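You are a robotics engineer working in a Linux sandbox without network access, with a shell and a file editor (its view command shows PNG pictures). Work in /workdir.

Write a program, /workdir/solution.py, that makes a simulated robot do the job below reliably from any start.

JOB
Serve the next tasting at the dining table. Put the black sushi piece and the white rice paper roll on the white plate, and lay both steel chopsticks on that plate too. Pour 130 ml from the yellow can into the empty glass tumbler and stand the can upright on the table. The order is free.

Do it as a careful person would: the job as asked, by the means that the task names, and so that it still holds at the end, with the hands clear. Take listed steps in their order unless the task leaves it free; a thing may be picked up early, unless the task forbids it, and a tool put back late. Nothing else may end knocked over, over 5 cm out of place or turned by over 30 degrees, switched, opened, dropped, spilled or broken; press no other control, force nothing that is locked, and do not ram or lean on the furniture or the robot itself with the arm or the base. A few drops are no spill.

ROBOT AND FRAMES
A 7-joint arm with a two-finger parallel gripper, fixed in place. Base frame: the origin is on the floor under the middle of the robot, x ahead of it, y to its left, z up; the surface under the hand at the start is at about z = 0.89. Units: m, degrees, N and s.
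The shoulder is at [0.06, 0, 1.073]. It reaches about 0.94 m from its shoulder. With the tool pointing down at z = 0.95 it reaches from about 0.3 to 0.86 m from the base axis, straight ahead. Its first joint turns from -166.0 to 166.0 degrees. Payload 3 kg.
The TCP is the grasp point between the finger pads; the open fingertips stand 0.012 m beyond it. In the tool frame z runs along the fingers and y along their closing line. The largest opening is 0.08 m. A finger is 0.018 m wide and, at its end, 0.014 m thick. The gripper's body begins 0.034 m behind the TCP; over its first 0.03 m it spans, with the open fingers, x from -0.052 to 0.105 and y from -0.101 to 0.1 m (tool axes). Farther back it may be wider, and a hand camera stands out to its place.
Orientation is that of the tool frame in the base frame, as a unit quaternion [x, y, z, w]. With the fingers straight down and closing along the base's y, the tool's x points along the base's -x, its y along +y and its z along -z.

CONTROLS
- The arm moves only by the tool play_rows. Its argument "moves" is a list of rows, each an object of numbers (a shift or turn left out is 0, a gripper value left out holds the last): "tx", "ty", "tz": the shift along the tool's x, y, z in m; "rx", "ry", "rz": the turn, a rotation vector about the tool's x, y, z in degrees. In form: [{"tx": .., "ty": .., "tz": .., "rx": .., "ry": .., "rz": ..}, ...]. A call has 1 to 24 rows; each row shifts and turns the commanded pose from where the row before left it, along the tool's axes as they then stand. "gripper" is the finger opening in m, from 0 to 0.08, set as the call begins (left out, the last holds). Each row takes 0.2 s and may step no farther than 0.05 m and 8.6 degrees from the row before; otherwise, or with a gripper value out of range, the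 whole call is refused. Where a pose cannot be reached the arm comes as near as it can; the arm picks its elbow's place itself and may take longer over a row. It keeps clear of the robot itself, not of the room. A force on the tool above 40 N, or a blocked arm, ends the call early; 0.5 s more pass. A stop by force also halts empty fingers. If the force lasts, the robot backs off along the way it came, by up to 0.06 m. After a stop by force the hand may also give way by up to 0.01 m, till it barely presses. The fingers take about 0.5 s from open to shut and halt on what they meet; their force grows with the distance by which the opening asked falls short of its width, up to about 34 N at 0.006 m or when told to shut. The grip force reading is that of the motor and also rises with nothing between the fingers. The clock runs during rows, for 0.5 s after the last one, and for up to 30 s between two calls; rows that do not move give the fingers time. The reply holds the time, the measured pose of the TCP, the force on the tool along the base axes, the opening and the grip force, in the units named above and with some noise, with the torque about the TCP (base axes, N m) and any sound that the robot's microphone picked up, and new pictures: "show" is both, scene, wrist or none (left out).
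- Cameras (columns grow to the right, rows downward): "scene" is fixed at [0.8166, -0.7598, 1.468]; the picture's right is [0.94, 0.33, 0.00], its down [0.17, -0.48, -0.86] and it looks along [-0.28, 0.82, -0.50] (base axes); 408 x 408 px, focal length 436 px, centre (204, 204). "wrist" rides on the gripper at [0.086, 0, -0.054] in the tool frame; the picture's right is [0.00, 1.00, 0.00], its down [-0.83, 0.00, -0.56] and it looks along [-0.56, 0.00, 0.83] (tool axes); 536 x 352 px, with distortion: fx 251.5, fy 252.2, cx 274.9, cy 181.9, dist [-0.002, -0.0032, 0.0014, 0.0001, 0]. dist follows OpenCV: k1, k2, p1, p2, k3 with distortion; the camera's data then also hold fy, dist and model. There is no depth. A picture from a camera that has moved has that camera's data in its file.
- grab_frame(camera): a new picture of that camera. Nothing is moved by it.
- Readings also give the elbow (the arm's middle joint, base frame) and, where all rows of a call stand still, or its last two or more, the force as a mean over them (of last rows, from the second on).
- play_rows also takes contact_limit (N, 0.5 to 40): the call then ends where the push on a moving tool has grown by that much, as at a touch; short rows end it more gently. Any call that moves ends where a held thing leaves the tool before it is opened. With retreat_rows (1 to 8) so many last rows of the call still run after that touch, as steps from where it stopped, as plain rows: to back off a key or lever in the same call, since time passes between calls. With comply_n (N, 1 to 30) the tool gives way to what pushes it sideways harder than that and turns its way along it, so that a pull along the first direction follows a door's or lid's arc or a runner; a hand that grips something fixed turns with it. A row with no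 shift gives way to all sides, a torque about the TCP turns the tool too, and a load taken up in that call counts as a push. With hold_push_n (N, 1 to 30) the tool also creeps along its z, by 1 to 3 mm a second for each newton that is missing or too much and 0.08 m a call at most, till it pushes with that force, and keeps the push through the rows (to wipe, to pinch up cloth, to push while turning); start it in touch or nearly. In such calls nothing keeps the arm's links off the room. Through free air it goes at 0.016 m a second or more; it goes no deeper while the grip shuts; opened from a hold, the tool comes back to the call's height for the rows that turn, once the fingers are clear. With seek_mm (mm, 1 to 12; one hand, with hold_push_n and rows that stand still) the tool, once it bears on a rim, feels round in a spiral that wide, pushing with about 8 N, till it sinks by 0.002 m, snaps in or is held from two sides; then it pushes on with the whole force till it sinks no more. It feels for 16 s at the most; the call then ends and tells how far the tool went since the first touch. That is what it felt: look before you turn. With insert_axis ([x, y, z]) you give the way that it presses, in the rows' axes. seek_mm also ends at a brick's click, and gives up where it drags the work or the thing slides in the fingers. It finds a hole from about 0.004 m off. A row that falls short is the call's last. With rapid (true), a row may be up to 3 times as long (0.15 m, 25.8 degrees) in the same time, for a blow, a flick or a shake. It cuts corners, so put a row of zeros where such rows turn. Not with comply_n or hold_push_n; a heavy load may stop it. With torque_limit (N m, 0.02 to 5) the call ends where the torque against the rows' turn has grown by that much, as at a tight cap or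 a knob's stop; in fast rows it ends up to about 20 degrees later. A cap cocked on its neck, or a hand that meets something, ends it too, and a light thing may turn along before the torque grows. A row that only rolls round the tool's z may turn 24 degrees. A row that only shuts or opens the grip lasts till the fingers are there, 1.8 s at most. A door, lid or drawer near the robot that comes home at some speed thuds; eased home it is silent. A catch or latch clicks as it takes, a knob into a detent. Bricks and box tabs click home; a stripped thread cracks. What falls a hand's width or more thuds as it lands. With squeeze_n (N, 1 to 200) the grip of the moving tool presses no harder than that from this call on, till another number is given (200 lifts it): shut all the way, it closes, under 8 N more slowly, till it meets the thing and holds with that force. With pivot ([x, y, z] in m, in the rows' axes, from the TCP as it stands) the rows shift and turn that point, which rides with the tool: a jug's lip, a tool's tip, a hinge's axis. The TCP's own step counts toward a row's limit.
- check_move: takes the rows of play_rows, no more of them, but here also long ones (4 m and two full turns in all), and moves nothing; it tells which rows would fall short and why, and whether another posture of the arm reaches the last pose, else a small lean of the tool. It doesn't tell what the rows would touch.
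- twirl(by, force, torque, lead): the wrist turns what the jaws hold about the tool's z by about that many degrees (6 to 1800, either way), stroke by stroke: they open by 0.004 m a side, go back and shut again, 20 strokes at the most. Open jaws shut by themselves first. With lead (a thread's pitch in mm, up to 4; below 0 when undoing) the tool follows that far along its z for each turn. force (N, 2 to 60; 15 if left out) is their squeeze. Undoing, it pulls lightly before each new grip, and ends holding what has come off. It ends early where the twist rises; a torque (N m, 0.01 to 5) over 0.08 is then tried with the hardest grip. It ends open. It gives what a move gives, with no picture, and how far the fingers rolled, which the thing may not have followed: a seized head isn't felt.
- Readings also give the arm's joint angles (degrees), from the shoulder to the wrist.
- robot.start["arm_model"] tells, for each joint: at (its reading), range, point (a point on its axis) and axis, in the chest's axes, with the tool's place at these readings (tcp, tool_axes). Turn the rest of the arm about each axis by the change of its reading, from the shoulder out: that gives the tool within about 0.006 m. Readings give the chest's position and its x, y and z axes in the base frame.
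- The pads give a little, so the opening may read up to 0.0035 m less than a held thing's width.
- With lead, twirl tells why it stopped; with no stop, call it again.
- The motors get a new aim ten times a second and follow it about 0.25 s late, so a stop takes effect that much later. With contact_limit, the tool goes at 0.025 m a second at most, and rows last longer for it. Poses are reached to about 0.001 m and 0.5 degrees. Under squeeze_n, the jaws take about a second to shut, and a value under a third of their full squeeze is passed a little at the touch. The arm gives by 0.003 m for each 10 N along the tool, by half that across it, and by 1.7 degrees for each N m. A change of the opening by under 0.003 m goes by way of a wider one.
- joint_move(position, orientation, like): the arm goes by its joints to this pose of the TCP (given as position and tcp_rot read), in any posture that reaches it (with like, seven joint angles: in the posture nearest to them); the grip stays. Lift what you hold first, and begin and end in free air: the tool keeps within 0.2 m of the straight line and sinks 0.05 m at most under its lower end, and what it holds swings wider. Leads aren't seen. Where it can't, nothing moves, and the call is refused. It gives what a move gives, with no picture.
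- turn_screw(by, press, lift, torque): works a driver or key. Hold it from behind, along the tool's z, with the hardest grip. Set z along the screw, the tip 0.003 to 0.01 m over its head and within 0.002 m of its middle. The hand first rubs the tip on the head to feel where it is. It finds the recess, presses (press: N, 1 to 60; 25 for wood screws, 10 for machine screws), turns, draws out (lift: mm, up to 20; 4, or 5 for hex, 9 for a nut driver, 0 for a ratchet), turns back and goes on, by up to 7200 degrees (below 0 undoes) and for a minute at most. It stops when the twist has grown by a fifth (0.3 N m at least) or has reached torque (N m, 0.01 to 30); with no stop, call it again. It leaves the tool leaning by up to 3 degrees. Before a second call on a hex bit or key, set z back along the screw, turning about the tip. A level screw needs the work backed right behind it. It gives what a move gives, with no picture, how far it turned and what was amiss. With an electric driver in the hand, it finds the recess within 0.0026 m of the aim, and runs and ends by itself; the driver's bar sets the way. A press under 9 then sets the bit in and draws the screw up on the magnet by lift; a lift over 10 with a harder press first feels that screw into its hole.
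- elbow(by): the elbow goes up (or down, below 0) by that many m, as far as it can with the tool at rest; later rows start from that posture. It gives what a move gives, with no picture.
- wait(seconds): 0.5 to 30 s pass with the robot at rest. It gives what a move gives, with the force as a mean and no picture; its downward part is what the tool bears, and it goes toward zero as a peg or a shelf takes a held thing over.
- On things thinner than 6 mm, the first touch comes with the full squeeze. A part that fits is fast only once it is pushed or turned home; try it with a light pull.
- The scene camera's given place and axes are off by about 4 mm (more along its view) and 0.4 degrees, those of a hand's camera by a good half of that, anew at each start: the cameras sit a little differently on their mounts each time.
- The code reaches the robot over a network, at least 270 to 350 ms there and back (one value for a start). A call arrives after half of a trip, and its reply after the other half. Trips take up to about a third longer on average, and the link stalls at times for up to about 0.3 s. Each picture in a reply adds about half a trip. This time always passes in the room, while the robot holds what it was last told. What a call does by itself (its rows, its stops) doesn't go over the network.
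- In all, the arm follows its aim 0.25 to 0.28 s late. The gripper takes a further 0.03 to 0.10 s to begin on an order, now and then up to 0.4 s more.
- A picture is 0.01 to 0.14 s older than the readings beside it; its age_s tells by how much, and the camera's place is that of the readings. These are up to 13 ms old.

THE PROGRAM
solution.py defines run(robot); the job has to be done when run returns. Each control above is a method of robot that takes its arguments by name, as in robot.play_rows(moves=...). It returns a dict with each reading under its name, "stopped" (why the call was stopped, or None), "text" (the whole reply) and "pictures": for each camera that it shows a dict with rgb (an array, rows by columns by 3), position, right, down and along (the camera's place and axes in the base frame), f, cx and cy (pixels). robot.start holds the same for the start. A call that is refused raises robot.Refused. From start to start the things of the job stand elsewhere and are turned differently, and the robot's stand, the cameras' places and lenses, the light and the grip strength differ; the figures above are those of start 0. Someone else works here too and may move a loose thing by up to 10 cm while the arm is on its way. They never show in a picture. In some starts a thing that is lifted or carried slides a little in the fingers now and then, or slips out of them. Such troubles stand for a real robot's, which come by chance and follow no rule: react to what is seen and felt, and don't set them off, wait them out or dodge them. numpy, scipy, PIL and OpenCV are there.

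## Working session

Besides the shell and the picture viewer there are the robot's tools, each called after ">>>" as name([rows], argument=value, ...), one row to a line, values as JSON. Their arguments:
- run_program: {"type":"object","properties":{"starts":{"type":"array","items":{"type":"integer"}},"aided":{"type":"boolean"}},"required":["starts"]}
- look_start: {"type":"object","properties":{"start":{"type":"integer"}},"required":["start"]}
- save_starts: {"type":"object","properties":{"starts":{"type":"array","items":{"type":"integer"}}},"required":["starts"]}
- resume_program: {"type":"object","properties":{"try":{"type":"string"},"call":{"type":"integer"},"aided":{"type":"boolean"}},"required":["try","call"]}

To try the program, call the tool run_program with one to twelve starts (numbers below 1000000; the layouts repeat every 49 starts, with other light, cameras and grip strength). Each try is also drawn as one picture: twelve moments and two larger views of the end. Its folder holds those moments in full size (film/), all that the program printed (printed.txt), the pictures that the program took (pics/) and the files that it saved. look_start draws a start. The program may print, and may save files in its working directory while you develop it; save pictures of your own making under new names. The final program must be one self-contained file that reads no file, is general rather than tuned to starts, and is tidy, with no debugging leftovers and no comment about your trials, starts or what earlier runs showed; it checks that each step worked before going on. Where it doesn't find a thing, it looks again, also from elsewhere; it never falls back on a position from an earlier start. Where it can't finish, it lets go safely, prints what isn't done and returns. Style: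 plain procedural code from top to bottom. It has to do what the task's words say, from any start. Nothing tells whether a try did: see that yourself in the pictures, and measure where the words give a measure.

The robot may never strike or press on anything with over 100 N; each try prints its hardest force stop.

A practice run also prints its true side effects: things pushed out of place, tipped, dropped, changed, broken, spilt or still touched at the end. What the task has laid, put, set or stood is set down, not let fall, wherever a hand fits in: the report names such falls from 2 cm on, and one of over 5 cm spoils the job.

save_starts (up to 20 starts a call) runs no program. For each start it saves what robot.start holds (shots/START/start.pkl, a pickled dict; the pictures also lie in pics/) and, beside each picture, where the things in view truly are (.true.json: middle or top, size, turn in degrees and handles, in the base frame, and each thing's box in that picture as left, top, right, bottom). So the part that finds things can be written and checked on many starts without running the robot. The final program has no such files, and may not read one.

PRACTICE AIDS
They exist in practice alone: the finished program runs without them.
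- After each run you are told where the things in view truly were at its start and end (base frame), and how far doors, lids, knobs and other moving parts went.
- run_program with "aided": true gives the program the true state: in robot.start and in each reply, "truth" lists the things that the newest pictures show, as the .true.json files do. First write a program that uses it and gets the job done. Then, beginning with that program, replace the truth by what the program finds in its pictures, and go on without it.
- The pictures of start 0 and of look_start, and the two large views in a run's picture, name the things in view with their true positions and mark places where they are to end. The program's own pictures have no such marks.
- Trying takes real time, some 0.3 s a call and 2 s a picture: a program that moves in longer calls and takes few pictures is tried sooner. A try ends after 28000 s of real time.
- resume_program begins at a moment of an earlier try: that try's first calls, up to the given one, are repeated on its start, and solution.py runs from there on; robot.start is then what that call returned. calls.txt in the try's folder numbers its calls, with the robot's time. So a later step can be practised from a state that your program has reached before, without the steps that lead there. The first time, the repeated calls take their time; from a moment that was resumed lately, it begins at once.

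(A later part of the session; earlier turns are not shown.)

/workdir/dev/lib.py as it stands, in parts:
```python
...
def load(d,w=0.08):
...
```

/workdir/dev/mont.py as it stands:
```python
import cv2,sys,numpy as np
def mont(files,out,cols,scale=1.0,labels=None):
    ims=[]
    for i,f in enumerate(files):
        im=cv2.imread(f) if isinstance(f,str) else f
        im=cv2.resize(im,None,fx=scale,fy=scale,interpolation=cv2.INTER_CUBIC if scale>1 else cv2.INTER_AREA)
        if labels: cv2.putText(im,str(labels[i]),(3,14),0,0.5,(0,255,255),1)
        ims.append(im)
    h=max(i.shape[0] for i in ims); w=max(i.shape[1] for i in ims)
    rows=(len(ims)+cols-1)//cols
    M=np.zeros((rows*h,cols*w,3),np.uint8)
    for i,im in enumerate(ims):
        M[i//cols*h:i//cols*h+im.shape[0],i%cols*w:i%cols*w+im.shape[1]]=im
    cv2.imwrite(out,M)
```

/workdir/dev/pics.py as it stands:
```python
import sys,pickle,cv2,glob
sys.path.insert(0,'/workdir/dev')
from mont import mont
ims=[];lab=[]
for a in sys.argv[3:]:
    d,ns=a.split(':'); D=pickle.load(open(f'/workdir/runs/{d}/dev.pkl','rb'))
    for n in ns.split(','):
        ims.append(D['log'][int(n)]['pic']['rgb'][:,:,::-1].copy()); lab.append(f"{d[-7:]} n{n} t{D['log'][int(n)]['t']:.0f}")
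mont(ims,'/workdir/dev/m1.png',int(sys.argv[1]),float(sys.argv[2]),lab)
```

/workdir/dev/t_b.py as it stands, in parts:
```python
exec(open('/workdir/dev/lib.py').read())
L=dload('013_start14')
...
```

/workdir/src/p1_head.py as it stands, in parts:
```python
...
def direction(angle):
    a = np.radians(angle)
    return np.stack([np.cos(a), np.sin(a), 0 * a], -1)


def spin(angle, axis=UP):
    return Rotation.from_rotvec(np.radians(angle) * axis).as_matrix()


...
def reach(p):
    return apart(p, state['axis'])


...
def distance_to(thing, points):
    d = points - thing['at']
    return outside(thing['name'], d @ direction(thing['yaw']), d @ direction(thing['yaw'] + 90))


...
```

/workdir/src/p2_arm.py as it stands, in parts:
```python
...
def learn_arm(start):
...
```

>>> run_program(starts=[7,14,5], aided=true)

```text
start 7: the program ran to its end; ended at 907 s after 512 calls; force stops 0; side effects: steel chopstick was let fall 5 cm into its place; picture: runs/015_start7/film.png
truly, at the start (base frame, m): steel chopstick middle [0.54, -0.085, 0.893], turned -178.0 degrees; side plate middle [0.353, 0.139, 0.9], turned 70.0 degrees; steel chopstick middle [0.776, -0.133, 0.893], turned 125.0 degrees; sushi piece middle [0.657, 0.185, 0.958]; rice paper roll middle [0.759, 0.31, 0.966]; sparkling water can middle [0.324, 0.573, 0.95], turned -165.0 degrees; tumbler middle [0.108, 0.288, 0.936], turned 102.0 degrees; pickled cabbage bit middle [0.559, 0.247, 0.949], turned -45.0 degrees; pickled cabbage bit middle [0.512, 0.303, 0.95], turned -45.0 degrees
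truly, at the end (base frame, m): steel chopstick middle [0.54, -0.125, 0.893], turned -178.0 degrees; side plate middle [0.353, 0.139, 0.9], turned 70.0 degrees; steel chopstick middle [0.776, -0.133, 0.893], turned 125.0 degrees; sushi piece middle [0.657, 0.185, 0.958]; rice paper roll middle [0.759, 0.31, 0.966]; sparkling water can middle [0.324, 0.573, 0.95], turned -165.0 degrees; tumbler middle [0.108, 0.288, 0.936], turned 102.0 degrees; dessert takeaway box front flap middle [0.838, -0.036, 0.982], turned to 100.0 degrees (shut 0.0, open 100.0); dessert takeaway box left flap middle [0.814, 0.072, 0.98], turned to 88.0 degrees (shut 0.0, open 100.0); dessert takeaway box middle [0.881, 0.023, 0.922], turned -36.0 degrees
truly, parts that move: dessert takeaway box front flap turns from 0 (shut) to 100 (open) degrees: 100 at the start, 100 to 100 on the way, 100 at the end; dessert takeaway box left flap turns from 0 (shut) to 100 (open) degrees: 88 at the start, 88 to 88 on the way, 88 at the end; dessert takeaway box right flap turns from 0 (shut) to 100 (open) degrees: 104 at the start, 104 to 104 on the way, 104 at the end; dessert takeaway box back flap turns from 0 (shut) to 100 (open) degrees: 86 at the start, 86 to 86 on the way, 86 at the end; lasagne takeaway box front flap turns from 0 (shut) to 100 (open) degrees: 84 at the start, 84 to 84 on the way, 84 at the end; lasagne takeaway box left flap turns from 0 (shut) to 100 (open) degrees: 90 at the start, 90 to 90 on the way, 90 at the end
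0.04 90 30 0.0028 DROP [ 0.0282 -0.0371  0.0312]
0.04 90 12 0.0036 held tilt 0 w 0.0036
0.04 90 6 0.0036 held tilt 3 w 0.0036
-0.04 90 30 0.004 held tilt 0 w 0.004
-0.04 90 12 0.0043 held tilt 1 w 0.0043
-0.04 90 6 0.0042 held tilt 0 w 0.0042
0.02 80 30 0.003 held tilt 1 w 0.003
0.02 80 12 0.0037 held tilt 0 w 0.0037
0.02 80 6 0.0036 held tilt 0 w 0.0036
0.04 80 30 0.0026 held tilt 3 w 0.0023
0.04 80 12 0.0035 held tilt 0 w 0.0035
0.04 80 6 0.0033 held tilt 1 w 0.0033
0 60 30 0.0034 held tilt 0 w 0.0034
0 60 12 0.0034 held tilt 0 w 0.0034
0 60 6 0.0033 held tilt 1 w 0.0033
0.07 80 30 0.0023 held tilt 0 w 0.0023
0.07 80 12 0.0024 held tilt 4 w 0.0027
0.07 80 6 0.0029 held tilt 0 w 0.0029
-0.07 75 30 0.0041 held tilt 1 w 0.0041
-0.07 75 12 0.0048 held tilt 0 w 0.0047
-0.07 75 6 0.0047 held tilt 3 w 0.0047
0.05 90 30 0.0026 held tilt 0 w 0.0026
0.05 90 12 0.0026 held tilt 0 w 0.0026
0.05 90 6 0.0033 held tilt 0 w 0.0033
0.03 70 30 0.0028 held tilt 0 w 0.0028
0.03 70 12 0.0031 DROP [-0.0376  0.0379  0.06  ]
0.03 70 6 0.0035 held tilt 1 w 0.0035
0.06 90 30 0.0022 held tilt 0 w 0.0022
0.06 90 12 0.0027 held tilt 2 w 0.0027
0.06 90 6 0.0032 held tilt 3 w 0.0032

start 14: the program ran to its end; ended at 939 s after 513 calls; force stops 0; side effects: chopstick was dropped, not set down; steel chopstick was let fall 5 cm into its place; picture: runs/015_start14/film.png
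truly, at the start (base frame, m): steel chopstick middle [0.521, 0.125, 0.893], turned -61.0 degrees; side plate middle [0.238, 0.209, 0.9], turned 108.0 degrees; steel chopstick middle [0.572, -0.144, 0.893], turned -73.0 degrees; sushi piece middle [0.657, 0.185, 0.958]; rice paper roll middle [0.759, 0.31, 0.966]; sparkling water can middle [0.548, 0.661, 0.95], turned 24.0 degrees; tumbler middle [0.057, 0.371, 0.936], turned 121.0 degrees; dessert takeaway box front flap middle [0.838, -0.036, 0.982], turned to 100.0 degrees (shut 0.0, open 100.0); dessert takeaway box left flap middle [0.814, 0.072, 0.98], turned to 88.0 degrees (shut 0.0, open 100.0); pickled cabbage bit middle [0.579, 0.241, 0.948], turned -45.0 degrees; pickled cabbage bit middle [0.559, 0.247, 0.949], turned -45.0 degrees
truly, at the end (base frame, m): side plate middle [0.238, 0.209, 0.9], turned 108.0 degrees; steel chopstick middle [0.572, -0.184, 0.893], turned -64.0 degrees; sushi piece middle [0.657, 0.185, 0.958]; rice paper roll middle [0.759, 0.31, 0.966]; sparkling water can middle [0.548, 0.661, 0.95], turned 24.0 degrees; tumbler middle [0.057, 0.371, 0.936], turned 121.0 degrees; dessert takeaway box front flap middle [0.838, -0.036, 0.982], turned to 100.0 degrees (shut 0.0, open 100.0); dessert takeaway box left flap middle [0.814, 0.072, 0.98], turned to 88.0 degrees (shut 0.0, open 100.0); dessert takeaway box middle [0.881, 0.023, 0.922], turned -36.0 degrees; dessert takeaway box right flap middle [0.955, -0.03, 0.979], turned to 104.0 degrees (shut 0.0, open 100.0)
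truly, parts that move: dessert takeaway box front flap turns from 0 (shut) to 100 (open) degrees: 100 at the start, 100 to 100 on the way, 100 at the end; dessert takeaway box left flap turns from 0 (shut) to 100 (open) degrees: 88 at the start, 88 to 88 on the way, 88 at the end; dessert takeaway box right flap turns from 0 (shut) to 100 (open) degrees: 104 at the start, 104 to 104 on the way, 104 at the end; dessert takeaway box back flap turns from 0 (shut) to 100 (open) degrees: 86 at the start, 86 to 86 on the way, 86 at the end
0.04 90 30 0.0031 held tilt 0 w 0.0031
0.04 90 12 0.0029 DROP [ 0.0182 -0.0259  0.0363]
0.04 90 6 0.0035 held tilt 0 w 0.0035
-0.04 90 30 0.004 held tilt 1 w 0.004
-0.04 90 12 0.0042 held tilt 0 w 0.0042
-0.04 90 6 0.0045 held tilt 0 w 0.0045
0.02 80 30 0.0034 held tilt 0 w 0.0034
0.02 80 12 0.003 held tilt 1 w 0.003
0.02 80 6 0.0034 held tilt 1 w 0.0034
0.04 80 30 0.0027 held tilt 0 w 0.0027
0.04 80 12 0.0032 held tilt 0 w 0.0032
0.04 80 6 0.0032 held tilt 0 w 0.0032
0 60 30 0.0033 DROP [-0.033   0.0333  0.0608]
0 60 12 0.0035 held tilt 1 w 0.0035
0 60 6 0.0036 held tilt 0 w 0.0036
0.07 80 30 0.0024 held tilt 0 w 0.0024
0.07 80 12 0.0025 held tilt 0 w 0.0025
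0.07 80 6 0.0026 held tilt 0 w 0.0026
-0.07 75 30 0.0043 held tilt 1 w 0.0043
-0.07 75 12 0.0045 held tilt 0 w 0.0045
-0.07 75 6 0.0048 held tilt 3 w 0.0048
0.05 90 30 0.0027 held tilt 0 w 0.0027
0.05 90 12 0.0029 held tilt 0 w 0.0029
0.05 90 6 0.0034 held tilt 0 w 0.0034
0.03 70 30 0.0028 held tilt 2 w 0.0028
0.03 70 12 0.0031 held tilt 0 w 0.0031
0.03 70 6 0.0033 held tilt 0 w 0.0033
0.06 90 30 0.0023 held tilt 0 w 0.0023
0.06 90 12 0.0025 held tilt 0 w 0.0025
0.06 90 6 0.003 held tilt 0 w 0.003

start 5: the program ran to its end; ended at 923 s after 510 calls; force stops 0; side effects: none; picture: runs/015_start5/film.png
truly, at the start (base frame, m): steel chopstick middle [0.523, 0.051, 0.893], turned 22.0 degrees; side plate middle [0.39, 0.197, 0.9], turned -117.0 degrees; steel chopstick middle [0.6, -0.073, 0.893], turned -128.0 degrees; sushi piece middle [0.692, 0.22, 0.958]; rice paper roll middle [0.794, 0.345, 0.966]; sparkling water can middle [0.519, 0.634, 0.95], turned -40.0 degrees; tumbler middle [0.272, 0.392, 0.936], turned -113.0 degrees; pickled cabbage bit middle [0.595, 0.282, 0.949], turned -45.0 degrees; pickled cabbage bit middle [0.547, 0.338, 0.95], turned -45.0 degrees
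truly, at the end (base frame, m): steel chopstick middle [0.523, 0.051, 0.893], turned 22.0 degrees; side plate middle [0.39, 0.197, 0.9], turned -117.0 degrees; steel chopstick middle [0.601, -0.114, 0.892], turned -127.0 degrees; sushi piece middle [0.692, 0.22, 0.958]; rice paper roll middle [0.794, 0.345, 0.966]; sparkling water can middle [0.519, 0.634, 0.95], turned -40.0 degrees; tumbler middle [0.272, 0.392, 0.936], turned -113.0 degrees; dessert takeaway box front flap middle [0.874, -0.001, 0.982], turned to 100.0 degrees (shut 0.0, open 100.0); dessert takeaway box left flap middle [0.849, 0.107, 0.98], turned to 88.0 degrees (shut 0.0, open 100.0); dessert takeaway box middle [0.917, 0.058, 0.922], turned -36.0 degrees
truly, parts that move: dessert takeaway box front flap turns from 0 (shut) to 100 (open) degrees: 100 at the start, 100 to 100 on the way, 100 at the end; dessert takeaway box left flap turns from 0 (shut) to 100 (open) degrees: 88 at the start, 88 to 88 on the way, 88 at the end; dessert takeaway box right flap turns from 0 (shut) to 100 (open) degrees: 104 at the start, 104 to 104 on the way, 104 at the end; dessert takeaway box back flap turns from 0 (shut) to 100 (open) degrees: 86 at the start, 86 to 86 on the way, 86 at the end; lasagne takeaway box front flap turns from 0 (shut) to 100 (open) degrees: 84 at the start, 84 to 84 on the way, 84 at the end
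0.04 90 30 0.0001 DROP [ 0.0007 -0.0005  0.0181]
0.04 90 12 0.0031 held tilt 1 w 0.0031
0.04 90 6 0.0036 held tilt 0 w 0.0036
-0.04 90 30 0.004 held tilt 0 w 0.004
-0.04 90 12 0.004 held tilt 1 w 0.004
-0.04 90 6 0.0045 DROP [-0.0246  0.0245  0.0617]
0.02 80 30 0.0028 held tilt 0 w 0.0028
0.02 80 12 0.0031 held tilt 1 w 0.0031
0.02 80 6 0.0035 held tilt 0 w 0.0035
0.04 80 30 0.0026 held tilt 0 w 0.0026
0.04 80 12 0.0028 held tilt 0 w 0.0028
0.04 80 6 0.0033 held tilt 0 w 0.0033
0 60 30 0.0032 held tilt 0 w 0.0032
0 60 12 0.0034 held tilt 0 w 0.0034
0 60 6 0.0042 DROP [-0.0002 -0.0007  0.0408]
0.07 80 30 0.0019 held tilt 89 w 0.0019
0.07 80 12 0.0022 held tilt 91 w 0.0022
0.07 80 6 0.0025 held tilt 90 w 0.0025
-0.07 75 30 0.0036 held tilt 90 w 0.0037
-0.07 75 12 0.0039 held tilt 90 w 0.0038
-0.07 75 6 0.0041 held tilt 90 w 0.0041
0.05 90 30 0.0021 held tilt 90 w 0.0021
0.05 90 12 0.0022 held tilt 89 w 0.0022
0.05 90 6 0.0023 held tilt 90 w 0.0023
0.03 70 30 0.0022 held tilt 90 w 0.0024
0.03 70 12 0.0028 held tilt 90 w 0.0028
0.03 70 6 0.0027 held tilt 90 w 0.0027
0.06 90 30 0.0019 held tilt 90 w 0.0019
0.06 90 12 0.0022 held tilt 90 w 0.0022
0.06 90 6 0.0027 held tilt 90 w 0.0027
```

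```bash
cd /workdir; cat > dev/t_st.py <<'E'
exec(open('/workdir/dev/lib.py').read())
import json
for s in range(35):
    T={}
    def add(t):
        l=T.setdefault(t['name'],[])
        if all(np.linalg.norm(np.subtract(o['centre'],t['centre']))>0.01 for o in l): l.append(t)
    for f in glob.glob(f'/workdir/shots/{s}/pics/*.true.json'):
        for t in json.load(open(f))['things']: add(t)
    st=pickle.load(open(f'/workdir/shots/{s}/start.pkl','rb')); learn_arm(st)
    g=lambda n:np.array(T[n][0]['centre']) if n in T else None
    su,ro=g('sushi piece'),g('rice paper roll')
    a=np.degrees(np.arctan2(*(ro-su)[1::-1]))
    B=dict(name='board',at=su+spin(a)@[.1243,.088,0],yaw=a-90.8)
    out=[]
    for t in T.get('steel chopstick',[]):
        c=np.array(t['centre']); u,v=direction(t['yaw']),direction(t['yaw']+90)
        w=[min(distance_to(B,c+sh*u+k*v+j*u) for k in(-.101,.101) for j in(-.022,.022)) for sh in(0,-.1,.1)]
        rel=(c-B['at'])@spin(B['yaw'])
        out.append(f"r{reach(c):.2f} rel {rel[0]:.2f} {rel[1]:.2f} {(t['yaw']-B['yaw']+90)%180-90:4.0f} wing {w[0]:6.3f} {max(w):6.3f}"+('*' if w[0]<.015 else ' '))
    cn=(g('sparkling water can')-B['at'])@spin(B['yaw']) if 'sparkling water can' in T else [0,0]
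    print(s,' | '.join(out),' can %.2f %.2f'%tuple(cn[:2]))
E
python dev/t_st.py
```

```text
0 r0.61 rel 0.23 -0.35   85 wing  0.144  0.244  | r0.71 rel 0.36 -0.37   19 wing  0.132  0.186   can -0.32 0.07
1 r0.75 rel 0.31 -0.34  -70 wing  0.173  0.268   can -0.22 0.27
2 r0.51 rel 0.13 -0.47   -4 wing  0.189  0.196  | r0.74 rel 0.36 -0.45   28 wing  0.200  0.216   can -0.31 0.10
3 r0.40 rel 0.13 -0.42  -40 wing  0.144  0.211  | r0.57 rel 0.36 -0.38   19 wing  0.142  0.195   can -0.31 0.02
4 r0.53 rel 0.12 -0.37  -84 wing  0.156  0.256  | r0.65 rel 0.28 -0.40   35 wing  0.128  0.183   can -0.31 0.08
5 r0.47 rel 0.07 -0.36   62 wing  0.114  0.203  | r0.54 rel 0.21 -0.41  -88 wing  0.208  0.308   can -0.31 0.08
6 r0.50 rel 0.20 -0.41  -37 wing  0.140  0.222  | r0.66 rel 0.33 -0.33   83 wing  0.116  0.214   can -0.45 -0.01
7 r0.49 rel 0.17 -0.41   42 wing  0.135  0.202  | r0.73 rel 0.39 -0.29  -15 wing  0.161  0.260   can -0.41 -0.04
8 r0.53 rel 0.16 -0.43  -73 wing  0.205  0.304  | r0.77 rel 0.38 -0.35  -20 wing  0.185  0.285   can -0.30 0.12
9 r0.59 rel 0.18 -0.44  -71 wing  0.208  0.308  | r0.88 rel 0.43 -0.29  -17 wing  0.211  0.310   can -0.44 -0.01
10 r0.55 rel 0.25 -0.47   -7 wing  0.189  0.232  | r0.68 rel 0.31 -0.32  -60 wing  0.167  0.257   can -0.40 0.19
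11 r0.71 rel 0.29 -0.36   73 wing  0.129  0.224  | r0.56 rel 0.12 -0.38   79 wing  0.159  0.257   can -0.31 0.08
12 r0.46 rel 0.07 -0.41  -81 wing  0.197  0.296  | r0.62 rel 0.23 -0.38   12 wing  0.096  0.116   can -0.32 0.07
13 r0.67 rel 0.23 -0.37  -71 wing  0.170  0.267  | r0.86 rel 0.43 -0.36   28 wing  0.171  0.230   can -0.42 -0.05
14 r0.48 rel 0.02 -0.26  -21 wing -0.026  0.010* | r0.53 rel 0.24 -0.43  -33 wing  0.162  0.248   can -0.30 0.17
15 r0.52 rel 0.09 -0.42   67 wing  0.184  0.276  | r0.73 rel 0.35 -0.48  -38 wing  0.266  0.364   can -0.43 -0.01
16 r0.58 rel 0.22 -0.31   -6 wing  0.032  0.095  | r0.51 rel 0.24 -0.48  -41 wing  0.224  0.314   can -0.44 0.19
17 r0.56 rel 0.11 -0.34   85 wing  0.125  0.224  | r0.79 rel 0.37 -0.33   36 wing  0.111  0.150   can -0.31 0.19
18 r0.48 rel 0.26 -0.40   59 wing  0.149  0.234  | r0.58 rel 0.38 -0.38   59 wing  0.158  0.222   can -0.48 -0.05
19 r0.51 rel 0.09 -0.44  -13 wing  0.156  0.178  | r0.73 rel 0.25 -0.27   13 wing  0.001  0.072*  can -0.23 0.28
20 r0.52 rel 0.14 -0.44   51 wing  0.177  0.254  | r0.66 rel 0.29 -0.39  -90 wing  0.193  0.293   can -0.44 -0.06
21 r0.73 rel 0.28 -0.30   83 wing  0.090  0.190  | r0.57 rel 0.12 -0.34   19 wing  0.061  0.094   can -0.32 0.07
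22 r0.59 rel 0.15 -0.40   84 wing  0.190  0.289  | r0.77 rel 0.38 -0.47   -2 wing  0.236  0.307   can -0.45 -0.05
23 r0.58 rel 0.11 -0.34   85 wing  0.125  0.224  | r0.59 rel 0.17 -0.42  -83 wing  0.214  0.314   can -0.42 -0.01
24 r0.58 rel 0.25 -0.51    2 wing  0.225  0.244  | r0.52 rel 0.11 -0.38   29 wing  0.105  0.154   can -0.30 0.10
25 r0.56 rel 0.15 -0.40  -80 wing  0.182  0.282  | r0.80 rel 0.41 -0.40  -25 wing  0.244  0.344   can -0.42 0.23
26 r0.41 rel 0.02 -0.42  -49 wing  0.161  0.236  | r0.60 rel 0.22 -0.37   76 wing  0.147  0.244   can -0.33 0.03
27 r0.47 rel 0.07 -0.42   84 wing  0.208  0.307  | r0.79 rel 0.37 -0.32   85 wing  0.119  0.211   can -0.30 0.05
28 r0.56 rel 0.14 -0.43   83 wing  0.214  0.313  | r0.77 rel 0.33 -0.33   19 wing  0.078  0.142   can -0.30 0.12
29 r0.68 rel 0.21 -0.25   -8 wing -0.024  0.075* | r0.75 rel 0.41 -0.46   43 wing  0.240  0.273   can -0.48 -0.03
30 r0.47 rel 0.08 -0.41   69 wing  0.175  0.268  | r0.72 rel 0.34 -0.35   -5 wing  0.120  0.211   can -0.30 0.17
31   can -0.31 0.06
32 r0.56 rel 0.26 -0.40  -81 wing  0.217  0.315  | r0.53 rel 0.18 -0.34  -88 wing  0.145  0.245   can -0.46 0.21
33 r0.41 rel 0.07 -0.39  -81 wing  0.176  0.275  | r0.57 rel 0.25 -0.38  -14 wing  0.104  0.179   can -0.42 0.21
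34 r0.50 rel 0.14 -0.41   71 wing  0.175  0.270  | r0.76 rel 0.39 -0.32  -87 wing  0.143  0.238   can -0.41 -0.06
```

```bash
cd /workdir; cat > dev/t_mv.py <<'E'
import pickle,glob,sys,numpy as np
for d in sorted(sum([glob.glob(f'/workdir/runs/{p}*/dev.pkl') for p in sys.argv[1:]],[])):
    L=pickle.load(open(d,'rb'))['log']; seen={}; out=[]
    for n,e in enumerate(L):
        for t in e['truth'] or []:
            c=np.array(t['centre']); l=seen.setdefault(t['name'],[])
            if all(np.linalg.norm(c-o)>0.006 for o in l):
                if l and (len(l)>=(2 if 'chopstick' in t['name'] else 1)) and not any(k in t['name'] for k in('bit','crumb')) and e['held'] is None and len(l)<4:
                    out.append(f"{t['name'][-9:]} n{n} t{e['t']:.0f} d{min(np.linalg.norm(c-o) for o in l):.3f}")
                l.append(c)
    print(d.split('/')[-2],'; '.join(out))
E
python dev/t_mv.py 013 012 011 010 009
```

```text
009_start0 
009_start1 
009_start2 
010_start0 
010_start2 
012_start0 shi piece n34 t297 d0.033; water can n70 t1009 d0.124; ring pull n70 t1009 d0.136
012_start2 chopstick n18 t133 d0.022; shi piece n34 t288 d0.032; aper roll n42 t367 d0.051; water can n53 t734 d0.104; tumbler n53 t734 d0.010; ring pull n53 t734 d0.086
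013_start1 chopstick n17 t148 d0.037; shi piece n33 t313 d0.034; aper roll n41 t388 d0.050
013_start14 chopstick n21 t194 d0.089; ide plate n36 t368 d0.029; shi piece n56 t574 d0.031; aper roll n64 t655 d0.054; water can n74 t737 d0.018; ring pull n74 t737 d0.018
013_start19 chopstick n17 t135 d0.017; shi piece n33 t297 d0.034; aper roll n41 t373 d0.053
013_start3 chopstick n17 t138 d0.020; shi piece n33 t291 d0.034; aper roll n41 t363 d0.053
013_start32 chopstick n17 t147 d0.020; shi piece n40 t361 d0.034; aper roll n48 t435 d0.033
013_start4 chopstick n17 t145 d0.020; shi piece n33 t297 d0.034; aper roll n41 t380 d0.051; water can n51 t461 d0.026; ring pull n51 t461 d0.026
013_start5 chopstick n17 t146 d0.020; shi piece n33 t308 d0.035; aper roll n41 t389 d0.050; water can n49 t446 d0.043; ring pull n51 t454 d0.043
013_start6 chopstick n17 t139 d0.019; shi piece n40 t374 d0.033; aper roll n48 t454 d0.052
013_start8 chopstick n17 t145 d0.034; shi piece n33 t314 d0.035; aper roll n41 t397 d0.053; water can n51 t477 d0.020; ring pull n51 t477 d0.020
013_start9 chopstick n17 t142 d0.021; ront flap n23 t177 d0.044; eaway box n23 t177 d0.010; ight flap n23 t177 d0.011; left flap n23 t177 d0.011; back flap n23 t177 d0.010; shi piece n38 t374 d0.034; aper roll n46 t445 d0.054
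```

```bash
cd /workdir; ls runs/013_start9 runs/013_start9/film | head -30; grep -nE "TROUBLE|STOP|CHECK|pick|serving_grasps|carry|SOUND|see_chop" runs/013_start9/log.txt | cut -c1-200 | head -24; python - <<'E'
import pickle,numpy as np
L=pickle.load(open('/workdir/runs/013_start9/dev.pkl','rb'))['log']
for n in (3,4,5,6,20,21,22,23,24,25,26,27,28,29):
    print(n,round(L[n]['t']),[(t['name'][-16:],t['centre'],t.get('size'),t.get('yaw'),t.get('foot_top_z')) for t in L[n]['truth'] if 'dessert takeaway box' in t['name'] and ('front' in t['name'] or t['name'].endswith('box'))])
E
python dev/pics.py 2 1.3 013_start9:20,21,22,23
```

```text
runs/013_start9:
calls.txt
dev.pkl
film
film.png
log.txt
pics
printed.txt
solution.py

runs/013_start9/film:
00_0s.png
01_29s.png
02_102s.png
03_132s.png
04_174s.png
05_218s.png
06_326s.png
07_403s.png
08_530s.png
09_678s.png
10_1013s.png
11_1155s.png
5:  36.8    see_chopstick [8v n10] chopstick [ 0.6349 -0.1403] yaw 70 sc 0.71
6:  36.8    see_chopstick [8v n10] chopstick [ 0.9195 -0.1911] yaw 124 sc 0.60
13:  80.5    see_chopstick [2v n14] chopstick [ 0.6349 -0.1388] yaw 69 sc 0.81
15:  80.5 serving_grasps 108 ([0.635, -0.139, 0.904], 90, -98, 0.0)
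16:  94.5    see_chopstick [1v n15] chopstick [ 0.6362 -0.1365] yaw 69 sc 0.70
17:  94.5    see_chopstick [1v n15] chopstick [ 0.6289 -0.1553] yaw 69 sc 0.70
20: 117.1 pick chopstick 1 [ 0.6349 -0.1388] yaw 69 sc 0.81 <108> -> None [ 0.6348 -0.1395  0.9212] 0.0034 26.7
21: 123.8 carry <2> -> 0 [0.4064 0.1444 0.944 ] 0.0034 
26: 144.8    see_chopstick [2v n18] chopstick [0.409  0.1319] yaw 94 sc 0.61
31: 164.7    see_chopstick [2v n22] chopstick [ 0.9193 -0.1927] yaw 123 sc 0.76
33: 164.7 serving_grasps 13 ([0.919, -0.193, 0.907], 55, 136, 107.37)
34: 177.2    see_chopstick [1v n23] chopstick [ 0.9193 -0.1969] yaw 126 sc 0.70
35: 177.2    see_chopstick [1v n23] chopstick [ 0.9208 -0.1988] yaw 126 sc 0.70
38: 199.8 pick chopstick 2 [ 0.9193 -0.1927] yaw 123 sc 0.76 <13> -> None [ 0.9195 -0.1932  0.9239] 0.003 27.0
39: 199.8 CHECK would fall short: row 1 (row 1: the arm is stretched; short by 0.051 m and 0.0 degrees; another posture of the arm reaches the last pose)
40: 199.8 CHECK would fall short: row 1 (row 1: the arm is stretched; short by 0.051 m and 0.0 degrees; another posture of the arm reaches the last pose)
41: 199.8 TROUBLE in carry there is no way to carry the chopstick there [ 0.9195 -0.1932  0.9239] 0.003
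42: 199.8 CHECK would fall short: row 1, 2 (row 1: the arm is stretched; short by 0.05 m and 0.0 degrees; no clear posture reaches the last pose from here; it does with the tool turned by [-8.0, -26.0
43: 199.8 TROUBLE in carry there is no way to carry the chopstick there [ 0.9195 -0.1932  0.9239] 0.003
46: 229.1    see_chopstick [2v n27] chopstick [ 0.9209 -0.1974] yaw 123 sc 0.76
48: 229.1 serving_grasps 11 ([0.91, -0.181, 0.907], 55, 135, 119.18)
49: 241.6    see_chopstick [1v n28] chopstick [ 0.9178 -0.1947] yaw 126 sc 0.70
50: 241.6    see_chopstick [1v n28] chopstick [ 0.9123 -0.1871] yaw 126 sc 0.70
53: 265.0 pick chopstick 2 [ 0.9209 -0.1974] yaw 123 sc 0.76 <11> -> None [ 0.9111 -0.1801  0.9243] 0.0035 26.7
3 15 []
4 17 []
5 19 []
6 21 []
20 157 []
21 161 [('y box front flap', [0.945, -0.072, 0.982], None, None, None), ('ert takeaway box', [0.988, -0.013, 0.922], [0.17, 0.138, 0.064], -36.0, [0.89, 0.953])]
22 165 [('y box front flap', [0.945, -0.072, 0.982], None, None, None), ('ert takeaway box', [0.988, -0.013, 0.922], [0.17, 0.138, 0.064], -36.0, [0.89, 0.953])]
23 177 [('y box front flap', [0.974, -0.049, 0.958], None, None, None), ('ert takeaway box', [0.998, -0.016, 0.922], [0.17, 0.138, 0.064], -36.0, [0.89, 0.953])]
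24 218 []
25 221 []
26 226 [('y box front flap', [0.974, -0.049, 0.958], None, None, None), ('ert takeaway box', [0.998, -0.016, 0.922], [0.17, 0.138, 0.064], -36.0, [0.89, 0.953])]
27 229 [('y box front flap', [0.974, -0.049, 0.958], None, None, None), ('ert takeaway box', [0.998, -0.016, 0.922], [0.17, 0.138, 0.064], -36.0, [0.89, 0.953])]
28 242 [('y box front flap', [0.974, -0.049, 0.958], None, None, None), ('ert takeaway box', [0.998, -0.016, 0.922], [0.17, 0.138, 0.064], -36.0, [0.89, 0.953])]
29 277 []
```

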